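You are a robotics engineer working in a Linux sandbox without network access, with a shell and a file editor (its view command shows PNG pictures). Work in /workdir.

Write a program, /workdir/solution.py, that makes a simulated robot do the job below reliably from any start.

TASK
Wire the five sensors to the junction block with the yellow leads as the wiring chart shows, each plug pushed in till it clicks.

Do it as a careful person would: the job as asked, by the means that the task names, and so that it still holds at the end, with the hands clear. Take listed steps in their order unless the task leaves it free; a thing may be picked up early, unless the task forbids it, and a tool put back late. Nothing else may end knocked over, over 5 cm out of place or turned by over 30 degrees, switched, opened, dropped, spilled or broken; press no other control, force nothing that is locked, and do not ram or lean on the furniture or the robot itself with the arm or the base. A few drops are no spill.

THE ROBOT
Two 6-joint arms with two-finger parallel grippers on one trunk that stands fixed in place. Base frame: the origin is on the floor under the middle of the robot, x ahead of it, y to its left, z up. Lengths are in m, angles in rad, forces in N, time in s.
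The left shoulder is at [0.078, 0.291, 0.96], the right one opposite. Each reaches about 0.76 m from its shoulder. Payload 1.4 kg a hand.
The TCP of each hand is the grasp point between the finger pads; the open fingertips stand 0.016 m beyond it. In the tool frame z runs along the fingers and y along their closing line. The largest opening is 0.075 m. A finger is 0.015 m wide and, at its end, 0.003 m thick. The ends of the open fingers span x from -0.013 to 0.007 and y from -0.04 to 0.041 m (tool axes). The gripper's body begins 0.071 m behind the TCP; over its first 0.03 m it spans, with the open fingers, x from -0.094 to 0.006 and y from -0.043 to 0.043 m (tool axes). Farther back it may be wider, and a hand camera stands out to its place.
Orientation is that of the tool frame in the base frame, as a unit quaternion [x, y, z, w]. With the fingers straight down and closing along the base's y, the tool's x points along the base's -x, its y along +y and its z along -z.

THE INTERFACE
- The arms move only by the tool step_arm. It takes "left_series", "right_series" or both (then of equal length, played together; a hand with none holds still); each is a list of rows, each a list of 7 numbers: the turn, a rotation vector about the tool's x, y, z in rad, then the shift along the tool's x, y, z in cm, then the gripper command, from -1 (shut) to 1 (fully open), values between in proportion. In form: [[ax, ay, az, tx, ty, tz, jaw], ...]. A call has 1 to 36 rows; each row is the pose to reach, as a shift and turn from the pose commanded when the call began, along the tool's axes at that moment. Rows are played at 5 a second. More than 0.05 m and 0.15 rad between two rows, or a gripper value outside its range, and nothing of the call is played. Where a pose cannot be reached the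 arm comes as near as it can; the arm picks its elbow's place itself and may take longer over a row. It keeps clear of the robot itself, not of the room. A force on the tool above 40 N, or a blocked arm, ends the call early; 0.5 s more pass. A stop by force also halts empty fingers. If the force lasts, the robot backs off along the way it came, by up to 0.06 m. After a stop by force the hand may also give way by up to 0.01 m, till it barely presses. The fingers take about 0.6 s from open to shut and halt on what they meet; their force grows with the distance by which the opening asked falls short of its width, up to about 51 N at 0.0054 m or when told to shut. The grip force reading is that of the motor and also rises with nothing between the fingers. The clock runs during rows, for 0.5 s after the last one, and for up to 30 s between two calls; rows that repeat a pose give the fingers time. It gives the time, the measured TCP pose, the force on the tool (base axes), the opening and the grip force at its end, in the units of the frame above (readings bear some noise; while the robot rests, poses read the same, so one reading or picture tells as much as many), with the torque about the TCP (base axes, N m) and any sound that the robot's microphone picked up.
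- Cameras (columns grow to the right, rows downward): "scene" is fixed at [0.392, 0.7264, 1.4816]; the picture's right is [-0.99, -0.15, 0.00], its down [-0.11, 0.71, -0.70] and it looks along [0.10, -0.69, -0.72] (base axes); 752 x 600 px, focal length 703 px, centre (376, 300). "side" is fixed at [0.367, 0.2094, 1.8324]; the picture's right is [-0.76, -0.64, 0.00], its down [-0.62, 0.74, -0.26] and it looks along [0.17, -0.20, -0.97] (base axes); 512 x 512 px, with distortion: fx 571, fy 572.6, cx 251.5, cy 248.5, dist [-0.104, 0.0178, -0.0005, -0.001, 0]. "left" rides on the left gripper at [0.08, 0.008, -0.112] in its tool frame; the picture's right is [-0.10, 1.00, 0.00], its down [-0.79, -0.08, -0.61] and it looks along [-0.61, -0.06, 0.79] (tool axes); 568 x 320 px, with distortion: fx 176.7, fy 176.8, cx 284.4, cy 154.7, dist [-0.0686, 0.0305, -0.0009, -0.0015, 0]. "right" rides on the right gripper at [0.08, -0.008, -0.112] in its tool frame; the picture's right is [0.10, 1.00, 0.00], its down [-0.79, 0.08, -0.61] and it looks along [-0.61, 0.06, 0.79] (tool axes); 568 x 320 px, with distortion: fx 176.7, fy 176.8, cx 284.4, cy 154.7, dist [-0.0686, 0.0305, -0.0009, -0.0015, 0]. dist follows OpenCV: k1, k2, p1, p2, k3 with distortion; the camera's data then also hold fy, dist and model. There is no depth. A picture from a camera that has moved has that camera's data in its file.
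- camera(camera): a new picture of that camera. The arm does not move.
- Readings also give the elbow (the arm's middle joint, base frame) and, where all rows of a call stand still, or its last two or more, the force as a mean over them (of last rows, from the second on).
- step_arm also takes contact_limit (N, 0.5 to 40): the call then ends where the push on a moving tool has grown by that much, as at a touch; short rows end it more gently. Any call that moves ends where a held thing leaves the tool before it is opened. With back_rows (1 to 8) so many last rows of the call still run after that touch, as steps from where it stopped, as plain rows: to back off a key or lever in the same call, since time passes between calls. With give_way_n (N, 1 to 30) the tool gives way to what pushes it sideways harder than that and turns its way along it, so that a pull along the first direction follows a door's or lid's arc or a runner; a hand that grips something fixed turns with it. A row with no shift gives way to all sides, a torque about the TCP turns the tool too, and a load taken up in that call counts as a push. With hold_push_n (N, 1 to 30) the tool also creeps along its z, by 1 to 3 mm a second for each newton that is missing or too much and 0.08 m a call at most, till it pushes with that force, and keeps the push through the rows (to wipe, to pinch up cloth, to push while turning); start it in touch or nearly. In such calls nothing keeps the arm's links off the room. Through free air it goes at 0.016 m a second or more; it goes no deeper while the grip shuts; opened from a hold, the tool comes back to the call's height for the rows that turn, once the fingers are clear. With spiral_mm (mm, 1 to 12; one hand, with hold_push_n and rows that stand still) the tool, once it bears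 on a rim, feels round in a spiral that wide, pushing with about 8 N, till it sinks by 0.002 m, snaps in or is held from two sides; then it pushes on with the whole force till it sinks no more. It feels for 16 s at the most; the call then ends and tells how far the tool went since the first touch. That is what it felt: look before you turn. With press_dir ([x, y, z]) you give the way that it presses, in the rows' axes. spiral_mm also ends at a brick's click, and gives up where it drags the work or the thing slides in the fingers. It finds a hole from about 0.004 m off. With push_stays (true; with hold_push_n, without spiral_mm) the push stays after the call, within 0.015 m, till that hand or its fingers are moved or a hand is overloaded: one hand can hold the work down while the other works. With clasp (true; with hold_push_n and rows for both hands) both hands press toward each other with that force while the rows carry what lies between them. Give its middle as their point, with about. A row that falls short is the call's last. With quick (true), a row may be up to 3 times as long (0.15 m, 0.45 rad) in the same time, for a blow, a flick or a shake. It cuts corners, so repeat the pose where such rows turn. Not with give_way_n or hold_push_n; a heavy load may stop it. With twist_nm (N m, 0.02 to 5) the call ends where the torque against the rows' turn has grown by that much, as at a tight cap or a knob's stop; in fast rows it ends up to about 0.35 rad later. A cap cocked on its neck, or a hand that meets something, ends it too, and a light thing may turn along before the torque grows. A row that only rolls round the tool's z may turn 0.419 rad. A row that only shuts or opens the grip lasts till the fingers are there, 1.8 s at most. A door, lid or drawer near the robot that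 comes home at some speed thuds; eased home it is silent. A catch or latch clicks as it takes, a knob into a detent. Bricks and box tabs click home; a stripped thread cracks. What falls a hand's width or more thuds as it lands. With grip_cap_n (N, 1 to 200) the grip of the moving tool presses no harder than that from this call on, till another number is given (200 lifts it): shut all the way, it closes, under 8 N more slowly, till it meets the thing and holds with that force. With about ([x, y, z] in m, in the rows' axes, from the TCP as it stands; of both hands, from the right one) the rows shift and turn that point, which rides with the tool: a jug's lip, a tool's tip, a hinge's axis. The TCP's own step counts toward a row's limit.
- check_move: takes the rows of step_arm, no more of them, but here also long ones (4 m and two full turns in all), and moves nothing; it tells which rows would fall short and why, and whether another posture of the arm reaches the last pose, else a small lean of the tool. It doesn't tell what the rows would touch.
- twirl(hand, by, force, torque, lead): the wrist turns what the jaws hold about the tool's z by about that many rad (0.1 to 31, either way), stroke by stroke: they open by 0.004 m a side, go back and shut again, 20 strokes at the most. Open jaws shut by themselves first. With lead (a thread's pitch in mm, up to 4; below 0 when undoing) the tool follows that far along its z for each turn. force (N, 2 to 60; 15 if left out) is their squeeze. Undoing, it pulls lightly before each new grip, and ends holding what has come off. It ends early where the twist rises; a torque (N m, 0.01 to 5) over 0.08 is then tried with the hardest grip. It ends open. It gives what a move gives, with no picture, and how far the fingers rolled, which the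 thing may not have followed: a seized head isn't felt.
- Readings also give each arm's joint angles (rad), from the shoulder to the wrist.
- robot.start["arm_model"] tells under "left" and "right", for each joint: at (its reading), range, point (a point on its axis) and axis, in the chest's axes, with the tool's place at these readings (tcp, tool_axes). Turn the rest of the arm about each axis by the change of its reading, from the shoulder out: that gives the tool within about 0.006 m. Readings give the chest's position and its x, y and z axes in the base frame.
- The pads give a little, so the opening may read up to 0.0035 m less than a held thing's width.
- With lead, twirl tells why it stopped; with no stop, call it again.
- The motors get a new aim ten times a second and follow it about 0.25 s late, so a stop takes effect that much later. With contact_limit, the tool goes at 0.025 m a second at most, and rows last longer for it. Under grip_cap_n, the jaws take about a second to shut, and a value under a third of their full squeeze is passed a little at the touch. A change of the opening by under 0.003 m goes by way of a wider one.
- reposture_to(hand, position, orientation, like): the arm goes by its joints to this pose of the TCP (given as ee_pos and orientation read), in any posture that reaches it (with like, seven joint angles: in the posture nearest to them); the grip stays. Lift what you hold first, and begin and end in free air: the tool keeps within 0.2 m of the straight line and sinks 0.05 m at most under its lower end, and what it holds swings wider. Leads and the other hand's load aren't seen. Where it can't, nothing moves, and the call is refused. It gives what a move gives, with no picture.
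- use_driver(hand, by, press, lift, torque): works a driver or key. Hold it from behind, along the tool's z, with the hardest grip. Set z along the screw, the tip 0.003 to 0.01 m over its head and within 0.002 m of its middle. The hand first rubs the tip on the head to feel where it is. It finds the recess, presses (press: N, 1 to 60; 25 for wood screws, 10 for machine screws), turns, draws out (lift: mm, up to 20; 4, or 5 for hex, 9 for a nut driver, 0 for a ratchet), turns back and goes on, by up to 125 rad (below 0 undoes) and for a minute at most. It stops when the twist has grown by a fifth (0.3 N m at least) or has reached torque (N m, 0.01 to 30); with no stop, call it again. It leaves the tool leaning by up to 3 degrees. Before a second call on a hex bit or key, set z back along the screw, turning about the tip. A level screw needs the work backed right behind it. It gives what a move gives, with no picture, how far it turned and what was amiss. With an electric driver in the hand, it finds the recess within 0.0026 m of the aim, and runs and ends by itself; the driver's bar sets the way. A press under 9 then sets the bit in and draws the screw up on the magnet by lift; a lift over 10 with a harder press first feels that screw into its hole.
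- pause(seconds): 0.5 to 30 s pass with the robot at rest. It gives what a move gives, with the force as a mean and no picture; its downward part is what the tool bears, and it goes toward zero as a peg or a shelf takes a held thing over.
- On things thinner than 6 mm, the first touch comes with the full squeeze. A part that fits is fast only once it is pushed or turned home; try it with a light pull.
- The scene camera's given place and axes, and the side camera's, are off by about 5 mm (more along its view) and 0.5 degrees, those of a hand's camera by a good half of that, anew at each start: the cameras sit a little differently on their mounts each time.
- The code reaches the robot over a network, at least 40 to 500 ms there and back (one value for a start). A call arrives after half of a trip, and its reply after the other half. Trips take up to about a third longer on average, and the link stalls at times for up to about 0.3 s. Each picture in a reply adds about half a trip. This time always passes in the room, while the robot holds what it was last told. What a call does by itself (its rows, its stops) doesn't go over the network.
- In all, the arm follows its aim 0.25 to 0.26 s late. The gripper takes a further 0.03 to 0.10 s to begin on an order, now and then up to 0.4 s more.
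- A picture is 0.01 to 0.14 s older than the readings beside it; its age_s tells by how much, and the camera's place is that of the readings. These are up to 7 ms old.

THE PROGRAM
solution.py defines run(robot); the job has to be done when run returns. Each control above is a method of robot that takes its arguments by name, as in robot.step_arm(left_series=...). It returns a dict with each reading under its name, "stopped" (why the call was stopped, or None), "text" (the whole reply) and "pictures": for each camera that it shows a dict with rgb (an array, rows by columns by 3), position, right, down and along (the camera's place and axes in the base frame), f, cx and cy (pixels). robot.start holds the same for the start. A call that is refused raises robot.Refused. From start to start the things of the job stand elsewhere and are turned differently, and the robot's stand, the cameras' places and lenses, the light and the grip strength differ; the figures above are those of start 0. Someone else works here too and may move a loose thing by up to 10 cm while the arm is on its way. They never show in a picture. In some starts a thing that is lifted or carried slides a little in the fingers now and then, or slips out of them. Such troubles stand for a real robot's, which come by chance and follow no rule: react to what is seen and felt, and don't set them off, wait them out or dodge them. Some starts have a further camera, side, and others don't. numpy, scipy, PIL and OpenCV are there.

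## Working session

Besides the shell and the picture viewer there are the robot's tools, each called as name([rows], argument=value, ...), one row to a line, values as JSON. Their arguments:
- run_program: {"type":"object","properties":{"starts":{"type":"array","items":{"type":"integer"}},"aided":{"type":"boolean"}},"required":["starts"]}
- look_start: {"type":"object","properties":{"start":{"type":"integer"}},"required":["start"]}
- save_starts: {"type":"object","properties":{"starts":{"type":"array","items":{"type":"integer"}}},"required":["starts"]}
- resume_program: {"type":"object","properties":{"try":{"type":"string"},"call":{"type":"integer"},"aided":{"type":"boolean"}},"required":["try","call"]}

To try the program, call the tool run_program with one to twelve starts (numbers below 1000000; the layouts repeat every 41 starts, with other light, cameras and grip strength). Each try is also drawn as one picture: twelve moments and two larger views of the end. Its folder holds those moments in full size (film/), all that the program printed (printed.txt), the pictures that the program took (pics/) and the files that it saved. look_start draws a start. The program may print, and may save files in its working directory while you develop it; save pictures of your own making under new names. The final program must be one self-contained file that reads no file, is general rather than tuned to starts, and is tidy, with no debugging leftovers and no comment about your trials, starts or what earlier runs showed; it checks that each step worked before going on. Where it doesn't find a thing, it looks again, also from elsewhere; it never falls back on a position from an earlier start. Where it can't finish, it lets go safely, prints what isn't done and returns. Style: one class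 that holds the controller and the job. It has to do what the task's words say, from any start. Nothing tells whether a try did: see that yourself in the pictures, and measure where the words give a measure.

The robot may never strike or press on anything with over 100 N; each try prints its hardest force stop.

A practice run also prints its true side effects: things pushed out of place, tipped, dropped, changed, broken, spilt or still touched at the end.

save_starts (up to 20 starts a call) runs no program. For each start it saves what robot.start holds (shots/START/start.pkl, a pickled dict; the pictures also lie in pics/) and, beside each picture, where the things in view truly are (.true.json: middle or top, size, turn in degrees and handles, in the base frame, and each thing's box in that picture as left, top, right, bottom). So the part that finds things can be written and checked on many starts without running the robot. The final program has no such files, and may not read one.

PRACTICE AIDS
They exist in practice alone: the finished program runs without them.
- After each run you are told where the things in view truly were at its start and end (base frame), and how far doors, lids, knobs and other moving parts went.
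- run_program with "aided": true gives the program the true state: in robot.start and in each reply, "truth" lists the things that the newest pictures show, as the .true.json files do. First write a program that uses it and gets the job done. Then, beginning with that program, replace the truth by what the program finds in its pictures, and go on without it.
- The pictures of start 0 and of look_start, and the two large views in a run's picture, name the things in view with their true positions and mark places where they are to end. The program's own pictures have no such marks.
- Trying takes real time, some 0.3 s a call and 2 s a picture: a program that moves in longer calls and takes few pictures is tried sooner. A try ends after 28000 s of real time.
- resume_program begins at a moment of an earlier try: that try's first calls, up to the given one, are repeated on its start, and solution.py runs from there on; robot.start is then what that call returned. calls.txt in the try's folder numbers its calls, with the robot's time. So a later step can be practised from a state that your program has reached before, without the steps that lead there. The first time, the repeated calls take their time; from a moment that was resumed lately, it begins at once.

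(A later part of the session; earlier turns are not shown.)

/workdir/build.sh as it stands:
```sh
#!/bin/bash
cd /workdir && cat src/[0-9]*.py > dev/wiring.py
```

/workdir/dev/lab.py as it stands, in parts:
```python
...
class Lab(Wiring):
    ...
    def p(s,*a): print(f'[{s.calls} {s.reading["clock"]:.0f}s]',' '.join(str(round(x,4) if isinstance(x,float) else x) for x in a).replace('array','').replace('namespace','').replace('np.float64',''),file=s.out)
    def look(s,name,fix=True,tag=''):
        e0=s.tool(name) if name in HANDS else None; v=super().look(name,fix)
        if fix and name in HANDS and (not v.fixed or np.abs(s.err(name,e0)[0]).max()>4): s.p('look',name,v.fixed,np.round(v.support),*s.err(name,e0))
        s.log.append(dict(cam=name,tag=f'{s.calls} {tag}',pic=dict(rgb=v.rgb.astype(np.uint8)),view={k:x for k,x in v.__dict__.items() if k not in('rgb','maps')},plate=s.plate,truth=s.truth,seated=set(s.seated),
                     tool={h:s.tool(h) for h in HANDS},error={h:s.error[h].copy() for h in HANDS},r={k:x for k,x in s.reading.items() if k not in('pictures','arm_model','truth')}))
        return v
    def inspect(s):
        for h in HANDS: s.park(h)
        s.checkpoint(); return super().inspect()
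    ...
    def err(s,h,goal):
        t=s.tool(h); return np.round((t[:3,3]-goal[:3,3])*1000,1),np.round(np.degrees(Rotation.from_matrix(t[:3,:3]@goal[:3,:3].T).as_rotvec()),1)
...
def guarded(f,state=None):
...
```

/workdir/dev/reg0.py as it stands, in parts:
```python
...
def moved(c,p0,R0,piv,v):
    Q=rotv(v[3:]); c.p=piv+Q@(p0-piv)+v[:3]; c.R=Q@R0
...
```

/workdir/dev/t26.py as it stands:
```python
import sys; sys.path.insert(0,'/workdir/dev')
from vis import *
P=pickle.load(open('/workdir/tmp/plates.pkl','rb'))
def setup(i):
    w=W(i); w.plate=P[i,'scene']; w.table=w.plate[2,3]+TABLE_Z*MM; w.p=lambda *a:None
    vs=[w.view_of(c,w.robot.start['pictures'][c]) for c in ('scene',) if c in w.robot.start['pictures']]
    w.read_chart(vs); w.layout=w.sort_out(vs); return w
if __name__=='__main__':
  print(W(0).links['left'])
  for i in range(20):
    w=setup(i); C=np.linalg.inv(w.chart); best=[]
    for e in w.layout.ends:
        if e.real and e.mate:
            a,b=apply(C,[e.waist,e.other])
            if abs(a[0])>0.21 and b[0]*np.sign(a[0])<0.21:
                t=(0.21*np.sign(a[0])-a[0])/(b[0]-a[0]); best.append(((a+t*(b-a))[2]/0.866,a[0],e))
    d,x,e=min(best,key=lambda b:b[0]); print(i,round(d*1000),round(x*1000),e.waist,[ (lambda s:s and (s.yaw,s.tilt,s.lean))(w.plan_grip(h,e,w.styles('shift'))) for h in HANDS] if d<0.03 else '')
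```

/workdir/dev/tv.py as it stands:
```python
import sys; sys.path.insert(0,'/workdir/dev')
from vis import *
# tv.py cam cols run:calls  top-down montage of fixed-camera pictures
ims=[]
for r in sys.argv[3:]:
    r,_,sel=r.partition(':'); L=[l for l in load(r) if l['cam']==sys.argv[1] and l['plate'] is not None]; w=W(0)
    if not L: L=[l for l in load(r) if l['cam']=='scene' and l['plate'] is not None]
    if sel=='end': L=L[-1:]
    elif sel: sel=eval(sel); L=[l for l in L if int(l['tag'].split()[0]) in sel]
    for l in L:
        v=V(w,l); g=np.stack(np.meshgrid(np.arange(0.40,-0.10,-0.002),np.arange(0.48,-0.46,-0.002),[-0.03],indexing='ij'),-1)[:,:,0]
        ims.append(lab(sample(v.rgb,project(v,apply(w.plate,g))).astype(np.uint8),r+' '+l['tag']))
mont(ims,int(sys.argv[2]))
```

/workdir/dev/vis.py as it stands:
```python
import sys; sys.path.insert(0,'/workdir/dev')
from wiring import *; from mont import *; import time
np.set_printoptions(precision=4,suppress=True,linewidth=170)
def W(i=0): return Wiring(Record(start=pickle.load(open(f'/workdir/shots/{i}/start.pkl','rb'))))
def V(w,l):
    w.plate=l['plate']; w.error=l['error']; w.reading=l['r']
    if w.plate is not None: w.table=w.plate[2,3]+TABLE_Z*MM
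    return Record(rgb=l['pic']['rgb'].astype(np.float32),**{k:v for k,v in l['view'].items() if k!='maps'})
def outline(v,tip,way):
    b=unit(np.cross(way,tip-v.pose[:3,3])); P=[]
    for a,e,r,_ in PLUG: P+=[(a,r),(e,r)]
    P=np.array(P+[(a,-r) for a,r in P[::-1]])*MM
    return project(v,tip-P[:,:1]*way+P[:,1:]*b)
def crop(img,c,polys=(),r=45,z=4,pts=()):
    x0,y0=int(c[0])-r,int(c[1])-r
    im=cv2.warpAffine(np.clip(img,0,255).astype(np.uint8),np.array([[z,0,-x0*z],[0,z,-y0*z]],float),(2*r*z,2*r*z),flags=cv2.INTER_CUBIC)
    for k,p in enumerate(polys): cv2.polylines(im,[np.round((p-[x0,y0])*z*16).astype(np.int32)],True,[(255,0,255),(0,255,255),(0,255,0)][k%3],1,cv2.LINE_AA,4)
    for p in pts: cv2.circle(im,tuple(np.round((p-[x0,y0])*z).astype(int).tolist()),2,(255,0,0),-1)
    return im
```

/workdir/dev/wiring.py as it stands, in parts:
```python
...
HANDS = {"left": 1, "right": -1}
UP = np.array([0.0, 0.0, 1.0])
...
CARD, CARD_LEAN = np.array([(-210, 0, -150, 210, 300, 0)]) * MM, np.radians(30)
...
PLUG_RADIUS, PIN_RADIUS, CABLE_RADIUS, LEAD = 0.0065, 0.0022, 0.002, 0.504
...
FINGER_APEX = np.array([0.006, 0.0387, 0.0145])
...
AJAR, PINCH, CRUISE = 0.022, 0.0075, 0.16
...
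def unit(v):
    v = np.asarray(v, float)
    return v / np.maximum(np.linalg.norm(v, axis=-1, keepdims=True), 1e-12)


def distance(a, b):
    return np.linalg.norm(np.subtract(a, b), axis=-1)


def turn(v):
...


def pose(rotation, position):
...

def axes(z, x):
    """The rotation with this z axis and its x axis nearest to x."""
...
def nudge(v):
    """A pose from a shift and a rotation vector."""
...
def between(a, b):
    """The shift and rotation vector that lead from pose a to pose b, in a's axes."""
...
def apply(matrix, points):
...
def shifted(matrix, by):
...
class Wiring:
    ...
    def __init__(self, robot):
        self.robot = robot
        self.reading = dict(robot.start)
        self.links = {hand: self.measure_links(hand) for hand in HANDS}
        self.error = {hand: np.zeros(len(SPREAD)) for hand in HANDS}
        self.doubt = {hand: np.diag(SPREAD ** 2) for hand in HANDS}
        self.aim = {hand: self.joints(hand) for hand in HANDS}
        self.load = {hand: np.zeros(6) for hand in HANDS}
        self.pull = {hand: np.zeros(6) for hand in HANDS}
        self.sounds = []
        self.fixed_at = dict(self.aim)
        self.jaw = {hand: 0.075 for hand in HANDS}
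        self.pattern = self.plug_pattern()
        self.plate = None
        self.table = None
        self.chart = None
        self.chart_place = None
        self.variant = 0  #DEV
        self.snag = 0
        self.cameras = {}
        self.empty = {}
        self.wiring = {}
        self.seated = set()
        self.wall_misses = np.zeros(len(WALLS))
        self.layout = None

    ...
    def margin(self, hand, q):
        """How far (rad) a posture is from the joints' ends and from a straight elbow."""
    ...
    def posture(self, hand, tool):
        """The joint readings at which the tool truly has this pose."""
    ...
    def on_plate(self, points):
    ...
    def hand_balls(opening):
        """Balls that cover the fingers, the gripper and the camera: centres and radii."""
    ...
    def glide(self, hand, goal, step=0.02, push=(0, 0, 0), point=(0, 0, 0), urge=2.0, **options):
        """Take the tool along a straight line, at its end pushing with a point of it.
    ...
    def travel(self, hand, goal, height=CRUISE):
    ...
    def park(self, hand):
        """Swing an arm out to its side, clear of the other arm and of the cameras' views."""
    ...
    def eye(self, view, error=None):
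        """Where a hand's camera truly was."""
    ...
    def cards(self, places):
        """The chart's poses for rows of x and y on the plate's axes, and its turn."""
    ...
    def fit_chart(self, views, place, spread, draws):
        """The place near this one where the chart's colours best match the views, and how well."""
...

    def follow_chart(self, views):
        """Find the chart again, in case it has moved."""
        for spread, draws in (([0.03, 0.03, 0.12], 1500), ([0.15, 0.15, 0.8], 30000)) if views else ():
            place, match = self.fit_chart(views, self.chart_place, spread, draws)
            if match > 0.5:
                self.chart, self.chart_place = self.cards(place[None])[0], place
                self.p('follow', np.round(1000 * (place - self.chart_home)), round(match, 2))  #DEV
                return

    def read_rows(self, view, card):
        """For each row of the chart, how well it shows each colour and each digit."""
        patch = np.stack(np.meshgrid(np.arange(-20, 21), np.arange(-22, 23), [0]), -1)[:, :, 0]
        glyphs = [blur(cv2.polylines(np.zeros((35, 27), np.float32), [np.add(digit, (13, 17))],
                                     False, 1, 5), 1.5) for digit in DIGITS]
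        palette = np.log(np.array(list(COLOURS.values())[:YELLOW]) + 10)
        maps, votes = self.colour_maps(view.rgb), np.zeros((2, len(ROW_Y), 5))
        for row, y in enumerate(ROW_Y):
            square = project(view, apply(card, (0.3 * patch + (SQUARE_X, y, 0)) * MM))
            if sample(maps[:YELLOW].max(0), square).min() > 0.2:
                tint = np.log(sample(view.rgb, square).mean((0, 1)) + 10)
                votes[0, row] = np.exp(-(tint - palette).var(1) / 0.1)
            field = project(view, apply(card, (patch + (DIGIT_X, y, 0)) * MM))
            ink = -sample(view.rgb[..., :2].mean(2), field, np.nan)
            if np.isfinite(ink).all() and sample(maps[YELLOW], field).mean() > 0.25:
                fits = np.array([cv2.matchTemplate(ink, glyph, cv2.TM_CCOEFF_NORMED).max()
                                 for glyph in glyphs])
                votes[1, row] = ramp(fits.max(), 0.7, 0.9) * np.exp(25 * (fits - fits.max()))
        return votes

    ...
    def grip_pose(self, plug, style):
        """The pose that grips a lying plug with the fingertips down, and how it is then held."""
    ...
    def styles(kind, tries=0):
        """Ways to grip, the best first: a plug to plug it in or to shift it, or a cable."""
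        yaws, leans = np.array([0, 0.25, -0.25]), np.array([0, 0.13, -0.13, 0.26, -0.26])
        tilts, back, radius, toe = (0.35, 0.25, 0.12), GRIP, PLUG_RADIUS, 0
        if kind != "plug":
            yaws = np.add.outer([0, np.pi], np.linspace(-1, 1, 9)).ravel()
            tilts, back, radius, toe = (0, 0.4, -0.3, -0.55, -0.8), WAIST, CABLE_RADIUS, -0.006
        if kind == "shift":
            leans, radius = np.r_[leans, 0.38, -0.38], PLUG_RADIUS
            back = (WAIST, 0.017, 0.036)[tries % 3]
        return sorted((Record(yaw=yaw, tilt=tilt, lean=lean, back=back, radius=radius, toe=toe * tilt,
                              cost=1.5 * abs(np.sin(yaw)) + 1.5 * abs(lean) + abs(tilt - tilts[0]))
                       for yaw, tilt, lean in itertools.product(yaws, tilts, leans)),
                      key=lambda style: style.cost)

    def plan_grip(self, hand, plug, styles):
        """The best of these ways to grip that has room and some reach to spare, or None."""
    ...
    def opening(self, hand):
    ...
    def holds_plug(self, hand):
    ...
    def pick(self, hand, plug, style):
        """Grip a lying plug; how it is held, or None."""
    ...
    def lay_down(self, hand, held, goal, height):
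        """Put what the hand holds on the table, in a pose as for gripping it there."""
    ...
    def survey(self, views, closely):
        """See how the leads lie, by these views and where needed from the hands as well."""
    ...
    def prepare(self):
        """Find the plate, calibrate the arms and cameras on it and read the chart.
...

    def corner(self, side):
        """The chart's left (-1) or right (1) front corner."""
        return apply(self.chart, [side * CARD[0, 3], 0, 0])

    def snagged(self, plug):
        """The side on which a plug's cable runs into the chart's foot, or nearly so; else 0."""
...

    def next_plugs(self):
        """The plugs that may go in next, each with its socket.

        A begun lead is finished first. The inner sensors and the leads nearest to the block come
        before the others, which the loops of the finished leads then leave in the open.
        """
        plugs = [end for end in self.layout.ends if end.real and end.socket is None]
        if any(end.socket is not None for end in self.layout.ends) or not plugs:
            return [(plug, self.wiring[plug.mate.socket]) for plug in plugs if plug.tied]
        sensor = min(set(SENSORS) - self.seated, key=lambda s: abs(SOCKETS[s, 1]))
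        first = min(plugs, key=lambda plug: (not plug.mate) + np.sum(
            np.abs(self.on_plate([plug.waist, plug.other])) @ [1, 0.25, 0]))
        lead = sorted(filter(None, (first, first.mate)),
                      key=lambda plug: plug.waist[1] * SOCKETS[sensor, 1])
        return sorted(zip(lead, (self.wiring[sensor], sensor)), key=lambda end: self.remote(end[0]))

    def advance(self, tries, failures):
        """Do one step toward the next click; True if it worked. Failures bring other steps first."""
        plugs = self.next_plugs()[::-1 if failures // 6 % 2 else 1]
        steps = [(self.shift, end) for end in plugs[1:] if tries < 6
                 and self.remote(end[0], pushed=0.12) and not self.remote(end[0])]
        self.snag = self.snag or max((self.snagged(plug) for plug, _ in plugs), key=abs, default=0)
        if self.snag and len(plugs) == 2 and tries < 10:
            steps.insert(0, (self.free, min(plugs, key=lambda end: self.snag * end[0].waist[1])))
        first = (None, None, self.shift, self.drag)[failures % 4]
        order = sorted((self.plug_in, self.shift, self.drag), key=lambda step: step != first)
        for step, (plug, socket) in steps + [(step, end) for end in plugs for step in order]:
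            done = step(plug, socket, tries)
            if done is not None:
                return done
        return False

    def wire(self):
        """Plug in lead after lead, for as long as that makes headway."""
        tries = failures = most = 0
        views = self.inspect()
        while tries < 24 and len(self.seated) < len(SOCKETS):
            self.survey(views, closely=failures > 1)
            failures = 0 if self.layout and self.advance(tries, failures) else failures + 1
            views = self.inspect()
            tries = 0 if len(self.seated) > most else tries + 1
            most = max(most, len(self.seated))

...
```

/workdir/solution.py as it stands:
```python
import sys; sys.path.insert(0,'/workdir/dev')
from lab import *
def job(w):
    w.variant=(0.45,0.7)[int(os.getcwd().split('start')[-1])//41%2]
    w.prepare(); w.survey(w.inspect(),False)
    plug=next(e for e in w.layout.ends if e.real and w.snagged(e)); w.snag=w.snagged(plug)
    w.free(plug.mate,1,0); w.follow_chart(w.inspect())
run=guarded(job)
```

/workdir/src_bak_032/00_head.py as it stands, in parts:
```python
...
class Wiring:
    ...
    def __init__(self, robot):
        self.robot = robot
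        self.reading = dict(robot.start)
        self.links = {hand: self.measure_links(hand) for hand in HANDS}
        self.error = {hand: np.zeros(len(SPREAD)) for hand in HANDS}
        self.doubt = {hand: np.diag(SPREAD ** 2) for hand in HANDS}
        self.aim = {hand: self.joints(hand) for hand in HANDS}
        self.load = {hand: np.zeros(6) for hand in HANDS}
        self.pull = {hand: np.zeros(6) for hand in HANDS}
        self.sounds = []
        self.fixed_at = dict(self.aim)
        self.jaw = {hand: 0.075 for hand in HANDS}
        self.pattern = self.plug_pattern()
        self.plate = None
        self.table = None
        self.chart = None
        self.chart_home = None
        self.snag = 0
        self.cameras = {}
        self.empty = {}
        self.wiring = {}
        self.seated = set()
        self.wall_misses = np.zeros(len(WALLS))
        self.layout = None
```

View /workdir/tmp/m.png

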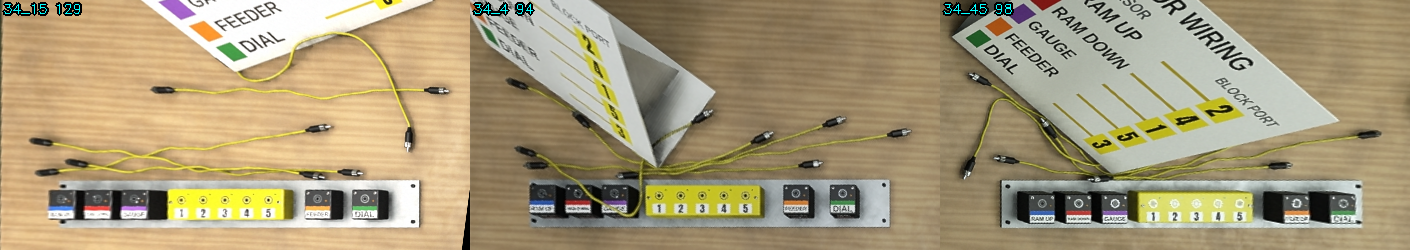

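```bash
cd /workdir; grep -n survey runs/034_start{15,4,19}/out.txt | head; python dev/tv.py scene 3 '34_15:range(3,12)' '34_4:range(3,12)' '34_19:range(3,12)'; cp tmp/m.png tmp/a.png;  python dev/tv.py side 3 '34_15:range(3,12)' '34_4:range(3,12)' '34_19:range(3,12)'; python - <<E
import cv2,numpy as np; a=cv2.imread('/workdir/tmp/a.png'); b=cv2.imread('/workdir/tmp/m.png'); cv2.imwrite('/workdir/tmp/m.png',np.vstack([a,b]))
E
```

```text
runs/034_start15/out.txt:16:[28 70s] survey 2 sure  4s
runs/034_start4/out.txt:15:[27 69s] survey 1 sure  1s
runs/034_start19/out.txt:16:[28 76s] survey 2 sure  6sTraceback (most recent call last):
  File "/workdir/dev/tv.py", line 13, in <module>
    mont(ims,int(sys.argv[2]))
    ~~~~^^^^^^^^^^^^^^^^^^^^^^
  File "/workdir/dev/mont.py", line 8, in mont
    W=max(i.shape[1] for i in ims); rows=[]
ValueError: max() iterable argument is empty
Traceback (most recent call last):
  File "/workdir/dev/tv.py", line 13, in <module>
    mont(ims,int(sys.argv[2]))
    ~~~~^^^^^^^^^^^^^^^^^^^^^^
  File "/workdir/dev/mont.py", line 8, in mont
    W=max(i.shape[1] for i in ims); rows=[]
ValueError: max() iterable argument is empty
```

View /workdir/tmp/m.png

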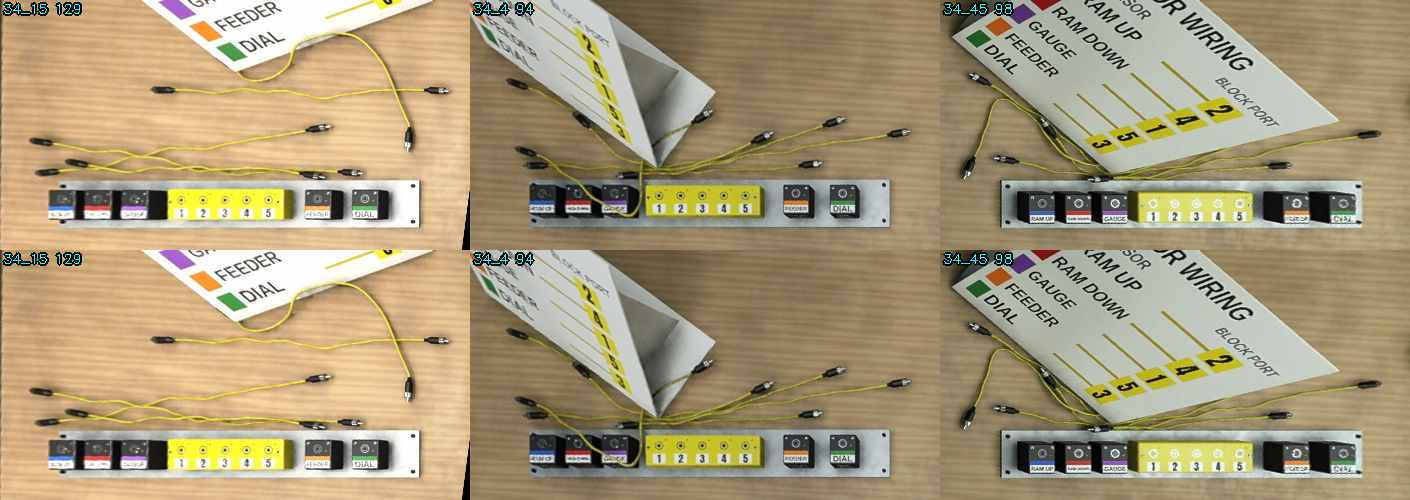

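```bash
cd /workdir; python dev/tv.py side 3 '34_15:range(25,29)' '34_4:range(25,29)' '34_19:range(25,29)' '34_15:range(45,52)' '34_4:range(44,50,2)'
```

```text
(no output)
```

View /workdir/tmp/m.png

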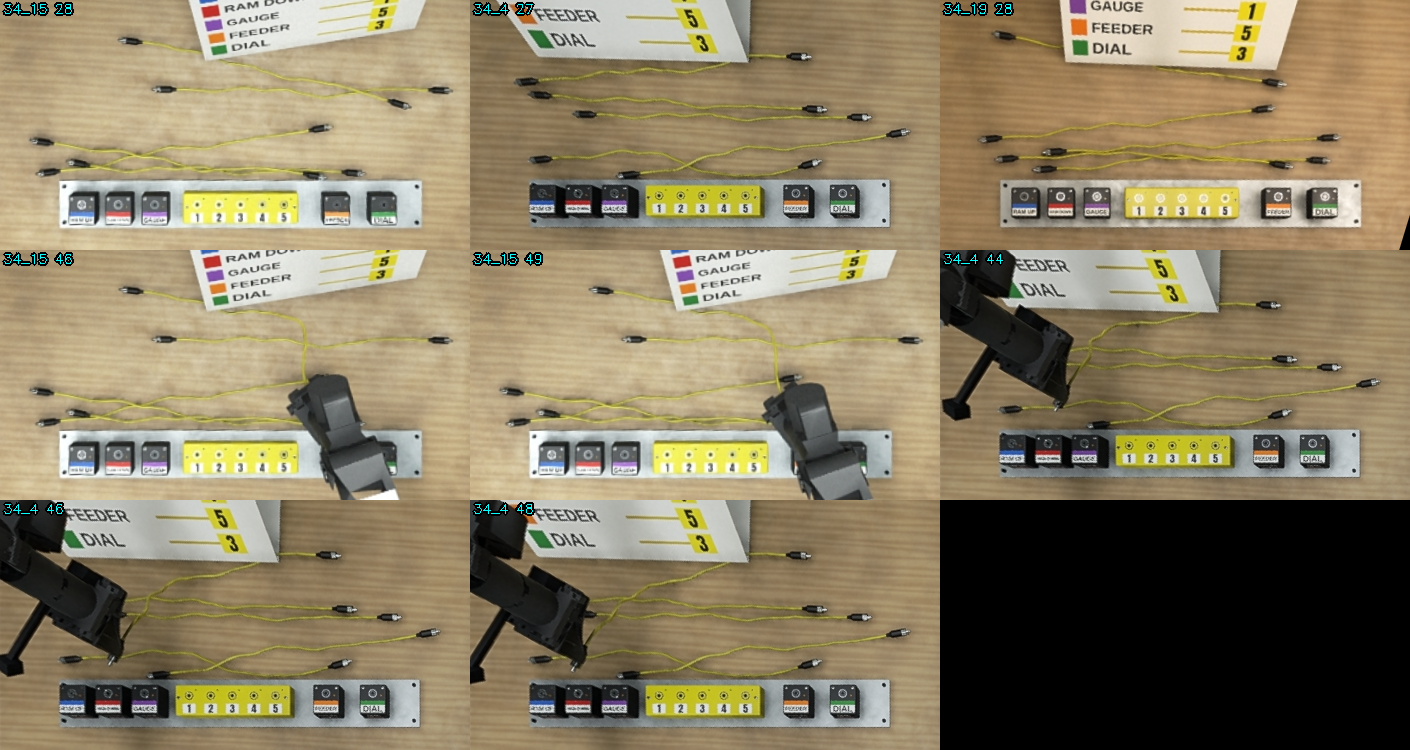

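```bash
cd /workdir; grep -hE '\] (DRAG|cable )' runs/0{2[0-9],3[0-4]}_*/out.txt | sed -E 's/radius=[^ ]* //; s/toe=.*cost=[^ ]*//; s/back=[^ ]* //' | cut -c1-150 | tail -50; cat > dev/t29.py <<'E'
import sys; sys.path.insert(0,'/workdir/dev')
from t26 import *
for i in (4,15,19,17):
    w=setup(i); e=next(e for e in w.layout.ends if e.real and w.snagged(e)); s=w.snagged(e)
    hand,other=sorted(HANDS,key=lambda h:HANDS[h]*s)
    C=w.corner(s); print(i,hand,'corner',C,'plug',e.waist,e.way,'L',distance(C,e.waist),'reach',distance(e.waist[:2],w.links[hand].foot[:2]),distance(C[:2],w.links[other].foot[:2]))
    f=lambda s:s and (round(s.yaw,2),s.tilt,s.lean,round(s.cost,2))
    print('  plug',f(w.plan_grip(hand,e,w.styles('shift'))))
    line=e.line.points
    for k in (2,4,6,8): print('  cable',k,f(w.plan_grip(hand,Record(waist=line[k],way=unit(line[k-1]-line[k+1])),w.styles('cable'))))
E
python dev/t29.py
```

```text
[869 1556s] DRAG [ 0.0334  0.0162 -0.0195] left (yaw=(0.0), tilt=0, lean=(0.0),  [ 0.0669  0.2023 -0.03  ] [ 0.17   0.32  -0.016]
[876 1575s] cable 0.0
[978 1764s] DRAG [ 0.0313  0.0052 -0.0195] left (yaw=(0.0), tilt=0, lean=(0.0),  [ 0.1448  0.1991 -0.03  ] [ 0.17   0.32  -0.016]
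[985 1782s] cable 0.0036
[517 1049s] DRAG [ 0.1568 -0.1729 -0.0255] right (yaw=(0.0), tilt=0, lean=(0.0),  [ 0.1528 -0.1341 -0.03  ] [ 0.085 -0.24  -0.016]
[529 1078s] cable 0.004
[860 1789s] DRAG [ 0.1405 -0.1907 -0.0255] right (yaw=(3.141592653589793), tilt=0, lean=(0.0),  [ 0.1031 -0.1964 -0.03  ] [ 0.085 -0.24  -0.016]
[867 1808s] cable 0.004
[1242 2617s] DRAG [ 0.0319 -0.1701 -0.0195] right (yaw=(0.0), tilt=0, lean=(0.0),  [ 0.0348 -0.3677 -0.03  ] [ 0.1681  0.0397 -0.0154]
[1249 2640s] cable 0.0
[1309 2785s] DRAG [ 0.0228 -0.1139 -0.0195] left (yaw=(3.141592653589793), tilt=0, lean=(0.0),  [ 0.0577  0.0343 -0.03  ] [ 0.17   0.16  -0.016]
[1320 2810s] cable 0.0036
[1339 2857s] DRAG [ 0.0268 -0.526  -0.0255] right (yaw=(0.25), tilt=0.4, lean=(0.0),  [-0.1152 -0.5089 -0.03  ] [ 0.17  -0.28  -0.016]
[1350 2882s] cable 0.0
[1383 2972s] DRAG [ 0.0081 -0.2219 -0.0195] right (yaw=(0.0), tilt=0, lean=(0.0),  [ 0.0604 -0.3721 -0.03  ] [ 0.1681  0.0396 -0.0154]
[1392 2992s] cable 0.0
[1408 3029s] DRAG [ 0.009  -0.2226 -0.0195] right (yaw=(0.0), tilt=0, lean=(0.0),  [ 0.0599 -0.3816 -0.03  ] [ 0.1681  0.0396 -0.0154]
[1416 3047s] cable 0.0004
[1448 3132s] DRAG [ 0.0089 -0.2226 -0.0195] right (yaw=(0.0), tilt=0, lean=(0.0),  [ 0.0647 -0.3715 -0.03  ] [ 0.1681  0.0396 -0.0154]
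[1457 3151s] cable 0.0
[1473 3187s] DRAG [ 0.0086 -0.2221 -0.0195] right (yaw=(0.0), tilt=0, lean=(0.0),  [ 0.0647 -0.2588 -0.03  ] [ 0.17  -0.16  -0.016]
[1484 3213s] cable 0.0
[1501 3254s] DRAG [ 0.0091 -0.2232 -0.0195] right (yaw=(0.0), tilt=0, lean=(0.13),  [ 0.0475 -0.2904 -0.03  ] [ 0.17  -0.36  -0.016]
[1513 3277s] cable 0.0
[1529 3314s] DRAG [ 0.0087 -0.2223 -0.0195] right (yaw=(0.0), tilt=0, lean=(0.13),  [ 0.0479 -0.2967 -0.03  ] [ 0.17  -0.08  -0.016]
[1536 3333s] cable 0.0
[1552 3371s] DRAG [ 0.008  -0.2203 -0.0195] right (yaw=(0.0), tilt=0, lean=(0.13),  [ 0.049  -0.2767 -0.03  ] [ 0.17  -0.12  -0.016]
[1561 3395s] cable 0.0
[1593 3477s] DRAG [ 0.0123 -0.2121 -0.0195] right (yaw=(0.0), tilt=0, lean=(0.0),  [ 0.0433 -0.3487 -0.03  ] [ 0.1681  0.0396 -0.0154]
[1605 3500s] cable 0.0
[1621 3537s] DRAG [ 0.0278 -0.5262 -0.0255] right (yaw=(0.25), tilt=0.4, lean=(0.0),  [-0.114  -0.5077 -0.03  ] [ 0.17  -0.28  -0.016]
[1634 3565s] cable 0.0
[1651 3608s] DRAG [ 0.0261 -0.526  -0.0255] right (yaw=(0.25), tilt=0, lean=(0.0),  [-0.1236 -0.5057 -0.03  ] [ 0.17  -0.28  -0.016]
[1662 3634s] cable 0.0
[1679 3676s] DRAG [ 0.0248 -0.5262 -0.0255] right (yaw=(0.25), tilt=0, lean=(0.0),  [-0.1332 -0.5087 -0.03  ] [ 0.17  -0.24  -0.016]
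[1690 3703s] cable 0.0
[1707 3745s] DRAG [ 0.0268 -0.5263 -0.0255] right (yaw=(0.25), tilt=0.4, lean=(0.0),  [-0.1149 -0.507  -0.03  ] [ 0.17  -0.28  -0.016]
[1721 3775s] cable 0.0
[1738 3817s] DRAG [ 0.0259 -0.5262 -0.0255] right (yaw=(0.25), tilt=0, lean=(0.0),  [-0.1238 -0.506  -0.03  ] [ 0.17  -0.28  -0.016]
[1751 3847s] cable 0.0
[1768 3889s] DRAG [ 0.0261 -0.5262 -0.0255] right (yaw=(0.25), tilt=0, lean=(0.0),  [-0.1316 -0.5057 -0.03  ] [ 0.17  -0.24  -0.016]
[1779 3916s] cable 0.0
[1796 3959s] DRAG [ 0.0255 -0.5261 -0.0255] right (yaw=(0.25), tilt=0, lean=(-0.13),  [-0.1166 -0.5101 -0.03  ] [ 0.17  -0.28  -0.016]
[1807 3987s] cable 0.0
[1824 4029s] DRAG [ 0.0252 -0.526  -0.0255] right (yaw=(0.25), tilt=0, lean=(0.0),  [-0.1252 -0.512  -0.03  ] [ 0.17  -0.28  -0.016]
[1835 4055s] cable 0.0
[493 950s] DRAG [ 0.1307  0.2577 -0.0255] left (yaw=(0.0), tilt=0, lean=(0.0),  [ 0.1286  0.219  -0.03  ] [ 0.085  0.2   -0.016]
[502 975s] cable 0.0042
[1511 3131s] DRAG [ 0.0442 -0.0681 -0.0255] left (yaw=(-0.25), tilt=0, lean=(-0.13),  [ 0.0674 -0.1086 -0.03  ] [ 0.1386  0.0413 -0.0154]
[1519 3155s] cable 0.0039
4 right corner [0.6929 0.0134 0.7455] plug [ 0.698  -0.0888  0.748 ] [ 0.0093 -1.      0.    ] L 0.10233441313892773 reach 0.672161928500363 0.6948377158614042
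  plug (np.float64(-0.25), -0.8, np.float64(0.38), np.float64(1.74))
  cable 2 None
  cable 4 None
  cable 6 None
  cable 8 None
15 left corner [0.6989 0.0601 0.7292] plug [0.7328 0.204  0.7317] [0.0661 0.9978 0.    ] L 0.14785161253609932 reach 0.6795822375951374 0.7334180801742849
  plug (np.float64(0.5), -0.8, np.float64(-0.38), np.float64(2.09))
  cable 2 None
  cable 4 None
  cable 6 None
  cable 8 None
19 left corner [0.5934 0.2197 0.752 ] plug [0.6438 0.3412 0.7545] [0.1712 0.9852 0.    ] L 0.13153516853322425 reach 0.5852488731426616 0.7447939802051649
  plug (np.float64(0.0), 0, np.float64(-0.26), np.float64(0.39))
  cable 2 (np.float64(3.64), 0.4, np.float64(0.13), np.float64(1.31))
  cable 4 (np.float64(3.64), 0.4, np.float64(0.13), np.float64(1.31))
  cable 6 (np.float64(3.64), 0, np.float64(0.13), np.float64(0.91))
  cable 8 (np.float64(3.64), 0, np.float64(0.13), np.float64(0.91))
17 right corner [ 0.549  -0.0691  0.7415] plug [ 0.5863 -0.2728  0.744 ] [ 0.1856 -0.9826  0.    ] L 0.20710039477969253 reach 0.5270551946189069 0.6127077585590118
  plug (np.float64(0.0), 0, np.float64(0.0), np.float64(0.0))
  cable 2 (np.float64(0.0), 0, np.float64(0.0), np.float64(0.0))
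  cable 4 (np.float64(0.0), 0, np.float64(0.0), np.float64(0.0))
  cable 6 (np.float64(3.14), 0, np.float64(0.0), np.float64(0.0))
  cable 8 (np.float64(3.14), 0, np.float64(0.0), np.float64(0.0))
```

```bash
cd /workdir; cat > src/65_free.py <<'E'

    # ------------------------------------------------ a lead caught in the chart's foot

    def corner(self, side):
        """The chart's left (-1) or right (1) front corner."""
        return apply(self.chart, [side * CARD[0, 3], 0, 0])

    def snagged(self, plug):
        """The side on which a plug's cable runs into the chart's foot, or nearly so; else 0."""
        near, far = apply(np.linalg.inv(self.chart), [plug.waist, plug.other])
        side = np.sign(near[0])
        if not plug.real or not side * far[0] < CARD[0, 3] < side * near[0]:
            return 0
        return side * (np.interp(CARD[0, 3], (side * far[0], side * near[0]),
                                 (far[2], near[2])) < 0.014)

    def plan_touch(self, hand, chart, side):
        """The pose in which shut fingertips touch a chart by its corner; None if out of reach."""
        spot = apply(chart, [side * (CARD[0, 3] - 0.018), 0.016, 0])
        out = unit((spot - self.links[hand].foot) * [1, 1, 0])
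        for pitch in (0.9, 0.8, 0.7, 0.62):
            rotation = axes(out * np.cos(pitch) - UP * np.sin(pitch), -out)
            tool = pose(rotation, spot - rotation @ (FINGER_APEX * [1, 0, 1]))
            if self.margin(hand, self.posture(hand, tool)) > 0.06:
                return tool
        return None

    def touch(self, hand, side):
        """Set the fingertips on the chart by its corner; the poses by which they came."""
        goal = self.plan_touch(hand, self.chart, side)
        before = shifted(goal, 0.025 * self.chart[:3, 2])
        beside = shifted(before, self.chart[:3, :3] @ [-0.12 * HANDS[hand], 0, 0.02])
        self.jaw[hand] = 0
        if self.travel(hand, beside) and self.glide(hand, before):
            self.glide(hand, goal, 0.005)
        return [goal, before, beside]

    def plan_pull(self, hand, held, ends, other):
        """The poses that take a held plug along a line, clear of the other hand in that pose."""
        centres, radii = self.hand_balls(AJAR)
        way, options = unit((ends[1] - ends[0]) * [1, 1, 0]), []
        for yaw, lean, tilt in itertools.product(np.linspace(-1.2, 1.2, 7),
                                                 np.linspace(-0.6, 0.6, 5), (0, -0.3, -0.6)):
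            heading = turn(yaw * UP) @ way
            rotation = turn(lean * heading) @ axes(heading * np.sin(tilt) - UP * np.cos(tilt),
                                                   heading)
            tools = [pose(rotation, end - rotation @ held.pinch) for end in ends]
            apart = (distance(apply(tools[0], centres)[:, None], apply(other, centres))
                     - radii - radii[:, None]).min()
            room = min(self.room(hand, tool) for tool in tools)
            options.append((2 * abs(yaw) + abs(lean) - tilt + 100 * max(0.05 - apart, 0)
                            + 500 * max(0.006 - room, 0), tools))
            if options[-1][0] <= min(o[0] for o in options): note = (yaw, lean, tilt, apart, room)  #DEV
        self.p('plan pull', np.array(note))  #DEV
        return min(options, key=lambda option: option[0])[1]

    def haul(self, hand, goal, side, enough):
        """Pull a held lead toward a pose, till the chart's corner has followed it by enough."""
        corner, start = self.corner(side), self.tool(hand)
        move = between(start, goal)
        for share in np.linspace(0, 1, int(np.linalg.norm(move[:3]) / 0.02) + 2)[1:]:
            pulled = self.glide(hand, start @ nudge(share * move), 0.005) and self.holds_plug(hand)
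            self.follow_chart()
            if not pulled or distance(self.corner(side), corner) > enough:
                break
        return distance(self.corner(side), corner) > 0.008

    def tug(self, hand, plug, side, tries):
        """Draw a caught lead and the chart nearer by the front plug; True if the lead is free."""
        style = self.plan_grip(hand, plug, self.styles("pull", tries))
        held = style and self.pick(hand, plug, style)
        if not held:
            return False
        corner = self.corner(side)
        lengths = distance(corner, plug.waist) + np.array([-0.1, 0.07])
        ends = corner + 0.08 * UP - np.outer(lengths, self.plate[:3, 0])
        self.glide(hand, shifted(self.tool(hand), 0.05 * UP))
        caught = self.haul(hand, self.plan_pull(hand, held, ends, np.eye(4))[1], side, 0.03)
        free = self.holds_plug(hand) and not caught
        self.lay_down(hand, held, self.grip_pose(plug, style)[0], 0.05)
        return free

    def peel(self, hand, other, side):
        """Pull a taut lead out of the chart's foot while the other hand holds the chart back."""
        def span():
            return (self.tool(hand)[:3, 3] - self.corner(side)) * [1, 1, 0]

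        poses, start, taut = self.touch(other, side), self.tool(hand), span()
        way = unit(taut)
        for force in np.arange(2, 19, 1.5):
            if not (self.glide(other, poses[0], push=-force * (way + 0.2 * UP))
                    and self.glide(hand, start, push=force * way)):
                break
            self.follow_chart(); self.p('peel', force, self.err(hand, start)[0], self.err(other, poses[0])[0], self.force(hand), self.opening(hand))  #DEV
            parted = (self.tool(hand) - start - self.tool(other) + poses[0])[:3, 3] @ way
            if parted > 0.06:
                break
        self.follow_chart()
        free = self.holds_plug(hand) and np.linalg.norm(span()) > np.linalg.norm(taut) + 0.035
        self.p('peeled', free, np.linalg.norm(span()), np.linalg.norm(taut))  #DEV
        self.glide(hand, self.tool(hand))
        self.glide(other, poses[-1])
        self.park(other)
        return free

    def free(self, plug, side, tries):
        """Do a step toward freeing the lead of a plug beside the chart; True once it is free."""
        hand, other = sorted(HANDS, key=lambda hand: HANDS[hand] * side)
        style = self.plan_grip(hand, plug, self.styles("pull", tries))
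        self.p('FREE', self.on_plate(plug.waist), plug.way, hand, style and (style.yaw, style.tilt, style.lean, style.cost))  #DEV
        if plug.mate and not (style and style.cost < 1.2 + 0.1 * tries):
            return self.tug(other, plug.mate, side, tries)
        held = style and self.pick(hand, plug, style)
        if not held:
            return False
        length = distance(self.corner(side), plug.waist)
        for draw in np.arange(0.02, 0.15, 0.01):
            depth = (self.on_plate(self.corner(side))[0] - 0.08) / (length + draw)
            way = -turn(side * np.arccos(np.clip(depth, 0.5, self.variant)) * UP) @ self.plate[:3, 0]
            stop = self.plan_touch(other, shifted(self.chart, (draw - 0.01) * way), side)
            if stop is not None:
                break
        ends = self.corner(side) + 0.02 * UP + np.outer(length + draw + np.array([0, 0.05]), way)
        first, last = self.plan_pull(hand, held, ends, np.eye(4) if stop is None else stop)
        self.p('draw', draw, way, length)  #DEV
        self.glide(hand, shifted(first, -(draw + 0.02) * way), 0.01)
        caught = self.haul(hand, last, side, draw - 0.01)
        free = self.holds_plug(hand) and (not caught or (
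            self.plan_touch(other, self.chart, side) is not None and self.peel(hand, other, side)))
        place = Record(waist=apply(self.tool(hand), held.pinch) - 0.02 * way, way=way)
        place.waist[2] = self.table + PLUG_RADIUS
        style = self.plan_grip(hand, place, self.styles("pull", tries)) or style
        self.lay_down(hand, held, self.grip_pose(place, style)[0], -0.01)
        plug.waist, plug.checked = place.waist, False
        return free

    def restore_chart(self, side):
        """Push a corner of the chart that was drawn forward back to where it stood."""
        home = apply(self.chart_home, [side * CARD[0, 3], 0, 0])
        hand = min(HANDS, key=lambda hand: distance(self.links[hand].foot, home))
        goals = [self.plan_touch(hand, chart, side) for chart in (self.chart, self.chart_home)]
        if (home - self.corner(side)) @ self.plate[:3, 0] > 0.02 and not any(g is None for g in goals):
            poses = self.touch(hand, side)
            self.glide(hand, goals[1], 0.005)
            self.glide(hand, poses[1])
            self.park(hand)
            self.follow_chart()

    def free_leads(self):
        """Free each lead that lies caught in the chart's foot."""
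        self.survey(self.inspect(), closely=False)
        plugs = self.layout.ends if self.layout and self.cameras else []
        for plug, side in [(plug, self.snagged(plug)) for plug in filter(self.snagged, plugs)]:
            for tries in range(8):
                free = self.free(plug, side, tries)
                self.survey(self.inspect(), closely=False)
                self.follow_chart()
                if free or not self.layout:
                    break
                plug = min((end for end in self.layout.ends if end.real),
                           key=lambda end: distance(end.waist, plug.waist))
            self.restore_chart(side)
            self.restore_chart(-side)
E
python - <<'E'
import sys; sys.path.insert(0,'dev'); from ed import *
cut('70','    def corner(self, side):','    def next_plugs','')
cut('70','        self.snag = self.snag or','        first = (None','')
sub('70','''        tries = failures = most = 0
''','''        self.free_leads()
        tries = failures = most = 0
''')
sub('00','''        self.chart_place = None
        self.variant = 0  #DEV
        self.snag = 0
''','''        self.chart_home = None
        self.chart_place = None
        self.variant = 0.92  #DEV
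''')
cut('35','    def follow_chart','    def read_rows','''    def follow_chart(self):
        """Find the chart again with the fixed cameras, in case it has moved."""
        views = [self.look(name) for name in self.cameras]
        for spread, draws in (([0.03, 0.03, 0.12], 1500), ([0.15, 0.15, 0.8], 30000)):
            place, match = self.fit_chart(views, self.chart_place, spread, draws)
            if match > 0.5:
                self.chart, self.chart_place = self.cards(place[None])[0], place
                self.p('follow', np.round(1000 * (place - self.place0)), round(match, 2))  #DEV
                return
        self.p('chart lost', match)  #DEV

''')
sub('35','''        self.chart, self.chart_place = self.cards(place[None])[0], place
        self.chart_home = place  #DEV
''','''        self.chart = self.chart_home = self.cards(place[None])[0]
        self.chart_place = place
        self.place0 = place  #DEV
''')
sub('50','''a plug to plug it in or to shift it, or a cable."""''','''a plug to plug it in, to shift it or to pull, or a cable."""''')
sub('50','''np.add.outer([0, np.pi], np''','''np.add.outer([0] if kind == "pull" else [0, np.pi], np''')
sub('50','''if kind == "shift":''','''if kind in ("shift", "pull"):''')
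E
./build.sh; cat > dev/exp_free3.py <<'E'
import sys; sys.path.insert(0,'/workdir/dev')
from lab import *
def job(w):
    w.variant=(0.92,0.8)[int(os.getcwd().split('start')[-1])//41%2]
    w.prepare(); w.free_leads(); w.inspect(); w.follow_chart()
run=guarded(job)
E
cat > dev/t29.py <<'E'
import sys; sys.path.insert(0,'/workdir/dev')
from t26 import *
for i in (4,15,19,17):
    w=setup(i); e=next(e for e in w.layout.ends if e.real and w.snagged(e)); side=w.snagged(e); w.p=print
    hand,other=sorted(HANDS,key=lambda h:HANDS[h]*side)
    f=lambda s:s and (float(round(s.yaw,2)),s.tilt,float(s.lean),float(round(s.cost,2)))
    print(i,[f(w.plan_grip(hand,Record(waist=e.waist-[d,0,0],way=e.way),w.styles('pull'))) for d in (0,0.02,0.04,0.06,0.08)])
    held=w.grip_pose(e,w.styles('pull')[0])[1]; length=distance(w.corner(side),e.waist)
    for draw in np.arange(0.02, 0.15, 0.01):
        depth = (w.on_plate(w.corner(side))[0] - 0.08) / (length + draw)
        way = -turn(side * np.arccos(np.clip(depth, 0.5, 0.92)) * UP) @ w.plate[:3, 0]
        stop = w.plan_touch(other, shifted(w.chart, (draw - 0.01) * way), side)
        if stop is not None: break
    print(' ',side,draw,way); ends = w.corner(side) + 0.02 * UP + np.outer(length + draw + np.array([0, 0.05]), way); w.plan_pull(hand,held,ends,stop)
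    lengths = distance(w.corner(side), e.other) + np.array([-0.1, 0.07]); ends = w.corner(side) + 0.08 * UP - np.outer(lengths, w.plate[:3, 0]); print(ends[1]); w.plan_pull(other,held,ends,np.eye(4))
E
python dev/t29.py
```

```text
4 [(-0.25, -0.8, 0.38, 1.74), (-0.25, -0.55, 0.38, 1.49), (0.0, -0.55, 0.38, 1.12), (0.0, -0.3, 0.38, 0.87), (0.0, -0.3, 0.26, 0.69)]
  1.0 0.02 [-0.9185 -0.3955  0.    ]
plan pull [-0.4    -0.6    -0.3     0.0492  0.0214]
[0.1832 0.0114 0.8255]
plan pull [0.     0.     0.     0.8831 0.0143]
15 [(0.5, -0.8, -0.38, 2.09), (0.5, -0.8, -0.38, 2.09), (0.25, -0.55, -0.38, 1.49), (0.0, -0.3, -0.38, 0.87), (0.0, 0, -0.38, 0.57)]
  -1.0 0.06 [-0.9183  0.3959  0.    ]
plan pull [ 0.      0.6    -0.3     0.0569  0.0101]
[0.2344 0.0622 0.8092]
plan pull [ 0.      0.     -0.3     0.8886  0.0319]
19 [(0.0, 0, -0.26, 0.39), (0.0, 0, -0.13, 0.2), (0.0, 0, -0.13, 0.2), (0.0, 0, 0.0, 0.0), (0.0, 0, 0.0, 0.0)]
  -1.0 0.13999999999999999 [-0.7268  0.6869  0.    ]Traceback (most recent call last):
  File "/workdir/dev/t29.py", line 14, in <module>
    print(' ',side,draw,way); ends = w.corner(side) + 0.02 * UP + np.outer(length + draw + np.array([0, 0.05]), way); w.plan_pull(hand,held,ends,stop)
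                                                                                                                      ~~~~~~~~~~~^^^^^^^^^^^^^^^^^^^^^
  File "/workdir/dev/wiring.py", line 1536, in plan_pull
    apart = (distance(apply(tools[0], centres)[:, None], apply(other, centres))
                                                         ~~~~~^^^^^^^^^^^^^^^^
  File "/workdir/dev/wiring.py", line 108, in apply
    return np.asarray(points, float) @ matrix[:3, :3].T + matrix[:3, 3]
                                       ~~~~~~^^^^^^^^
TypeError: 'NoneType' object is not subscriptable
```

```bash
cd /workdir; cat > dev/t30.py <<'E'
import sys; sys.path.insert(0,'/workdir/dev')
from t26 import *
w=setup(19); hand='right'; foot=w.links[hand].foot; out=unit([1,0.8,0]); c,r=w.hand_balls(0); print(w.links[hand].tool,w.links[hand].ranges[-1])
for pitch in (0.9,0.8,0.7,0.6,0.5,0.4,0.3):
    row=[]
    for roll in (0,0.5,1,1.5,2.0):
        f=out*np.cos(pitch)-UP*np.sin(pitch); R=turn(roll*f)@axes(f,-out); best=0
        for d in np.arange(0.6,0.85,0.005):
            spot=foot+d*out; spot[2]=0.758; T=pose(R,spot-R@(FINGER_APEX*[1,0,1]))
            if w.margin(hand,w.posture(hand,T))>0.04: best=d
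        row.append('%.3f/%2.0f'%(best,1000*((apply(T,c)[:,2]-r).min()-0.74)))
    print(pitch,*row)
E
python dev/t30.py
```

```text
[0.044  0.     0.1663] [-2.0095  2.0095]
0.9 0.645/21 0.650/20 0.665/19 0.680/19 0.700/15
0.8 0.670/21 0.675/20 0.685/19 0.700/18 0.720/14
0.7 0.690/21 0.695/19 0.705/18 0.720/17 0.730/11
0.6 0.710/13 0.715/19 0.720/17 0.730/16 0.745/ 2
0.5 0.725/-3 0.730/ 5 0.735/17 0.745/16 0.750/-6
0.4 0.740/-19 0.740/-10 0.745/15 0.750/13 0.750/-18
0.3 0.750/-35 0.750/-26 0.755/ 0 0.755/ 3 0.615/-30
```

```bash
cd /workdir; python - <<'E'
import sys; sys.path.insert(0,'dev'); from ed import *
cut('65','        for pitch in (0.9','            tool = pose(rotation, spot','''        for pitch, roll in ((0.9, 0), (0.8, 0), (0.7, 0), (0.6, 0.3), (0.5, 1), (0.4, 1.2)):
            fingers = out * np.cos(pitch) - UP * np.sin(pitch)
            rotation = turn(-HANDS[hand] * roll * fingers) @ axes(fingers, -out)
''')
sub('65','self.posture(hand, tool)) > 0.06','self.posture(hand, tool)) > 0.04')
cut('65','        if plug.mate and not (style','        place = Record(waist=apply','''        length = distance(self.corner(side), plug.waist)
        depth = (self.on_plate(self.corner(side))[0] - 0.1) / length
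        way = -turn(side * np.arccos(np.clip(depth, 0.5, self.variant)) * UP) @ self.plate[:3, 0]
        stop = self.plan_touch(other, shifted(self.chart, 0.02 * way), side)
        if plug.mate and (stop is None or not style or style.cost > 1.2 + 0.1 * tries):
            return self.tug(other, plug.mate, side, tries)
        held = style and stop is not None and self.pick(hand, plug, style)
        if not held:
            return False
        ends = self.corner(side) + 0.02 * UP + np.outer([length + 0.02, length + 0.07], way)
        first, last = self.plan_pull(hand, held, ends, stop)
        self.p('draw', way, length)  #DEV
        self.glide(hand, shifted(first, -0.04 * way), 0.01)
        caught = self.haul(hand, last, side, 0.008)
        free = self.holds_plug(hand) and (not caught or self.peel(hand, other, side))
''')
cut('65','    def touch','    def plan_pull','''    def touch(self, hand, goal):
        """Set the fingertips on the chart in this pose; the pose before it from which they came."""
        before = shifted(goal, 0.025 * self.chart[:3, 2])
        beside = shifted(before, self.chart[:3, :3] @ [-0.12 * HANDS[hand], 0, 0.02])
        self.jaw[hand] = 0
        if self.travel(hand, beside) and self.glide(hand, before):
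            self.glide(hand, goal, 0.005)
        return beside

''')
cut('65','        def span():','    def free(self','''        start, stop = self.tool(hand), self.plan_touch(other, self.chart, side)
        if stop is None:
            return False
        taut = distance(start[:3, 3], self.corner(side))
        way, beside = unit((start[:3, 3] - self.corner(side)) * [1, 1, 0]), self.touch(other, stop)
        for force in np.arange(2, 19, 1.5):
            held = (self.glide(other, stop, push=-force * (way + 0.2 * UP))
                    and self.glide(hand, start, push=force * way))
            self.follow_chart(); self.p('peel', force, self.err(hand, start)[0], self.err(other, stop)[0], self.force(hand), self.opening(hand))  #DEV
            if not held or (self.tool(hand) - start - self.tool(other) + stop)[:3, 3] @ way > 0.06:
                break
        self.follow_chart()
        span = distance(self.tool(hand)[:3, 3], self.corner(side))
        self.p('peeled', span, taut)  #DEV
        self.glide(hand, self.tool(hand))
        self.glide(other, beside)
        self.park(other)
        return self.holds_plug(hand) and span > taut + 0.035

''')
sub('65','''            poses = self.touch(hand, side)
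            self.glide(hand, goals[1], 0.005)
            self.glide(hand, poses[1])
''','''            self.touch(hand, goals[0])
            self.glide(hand, goals[1], 0.005)
            self.glide(hand, goals[0])
''')
E
./build.sh; cp dev/exp_free3.py solution.py
```

```text
(no output)
```

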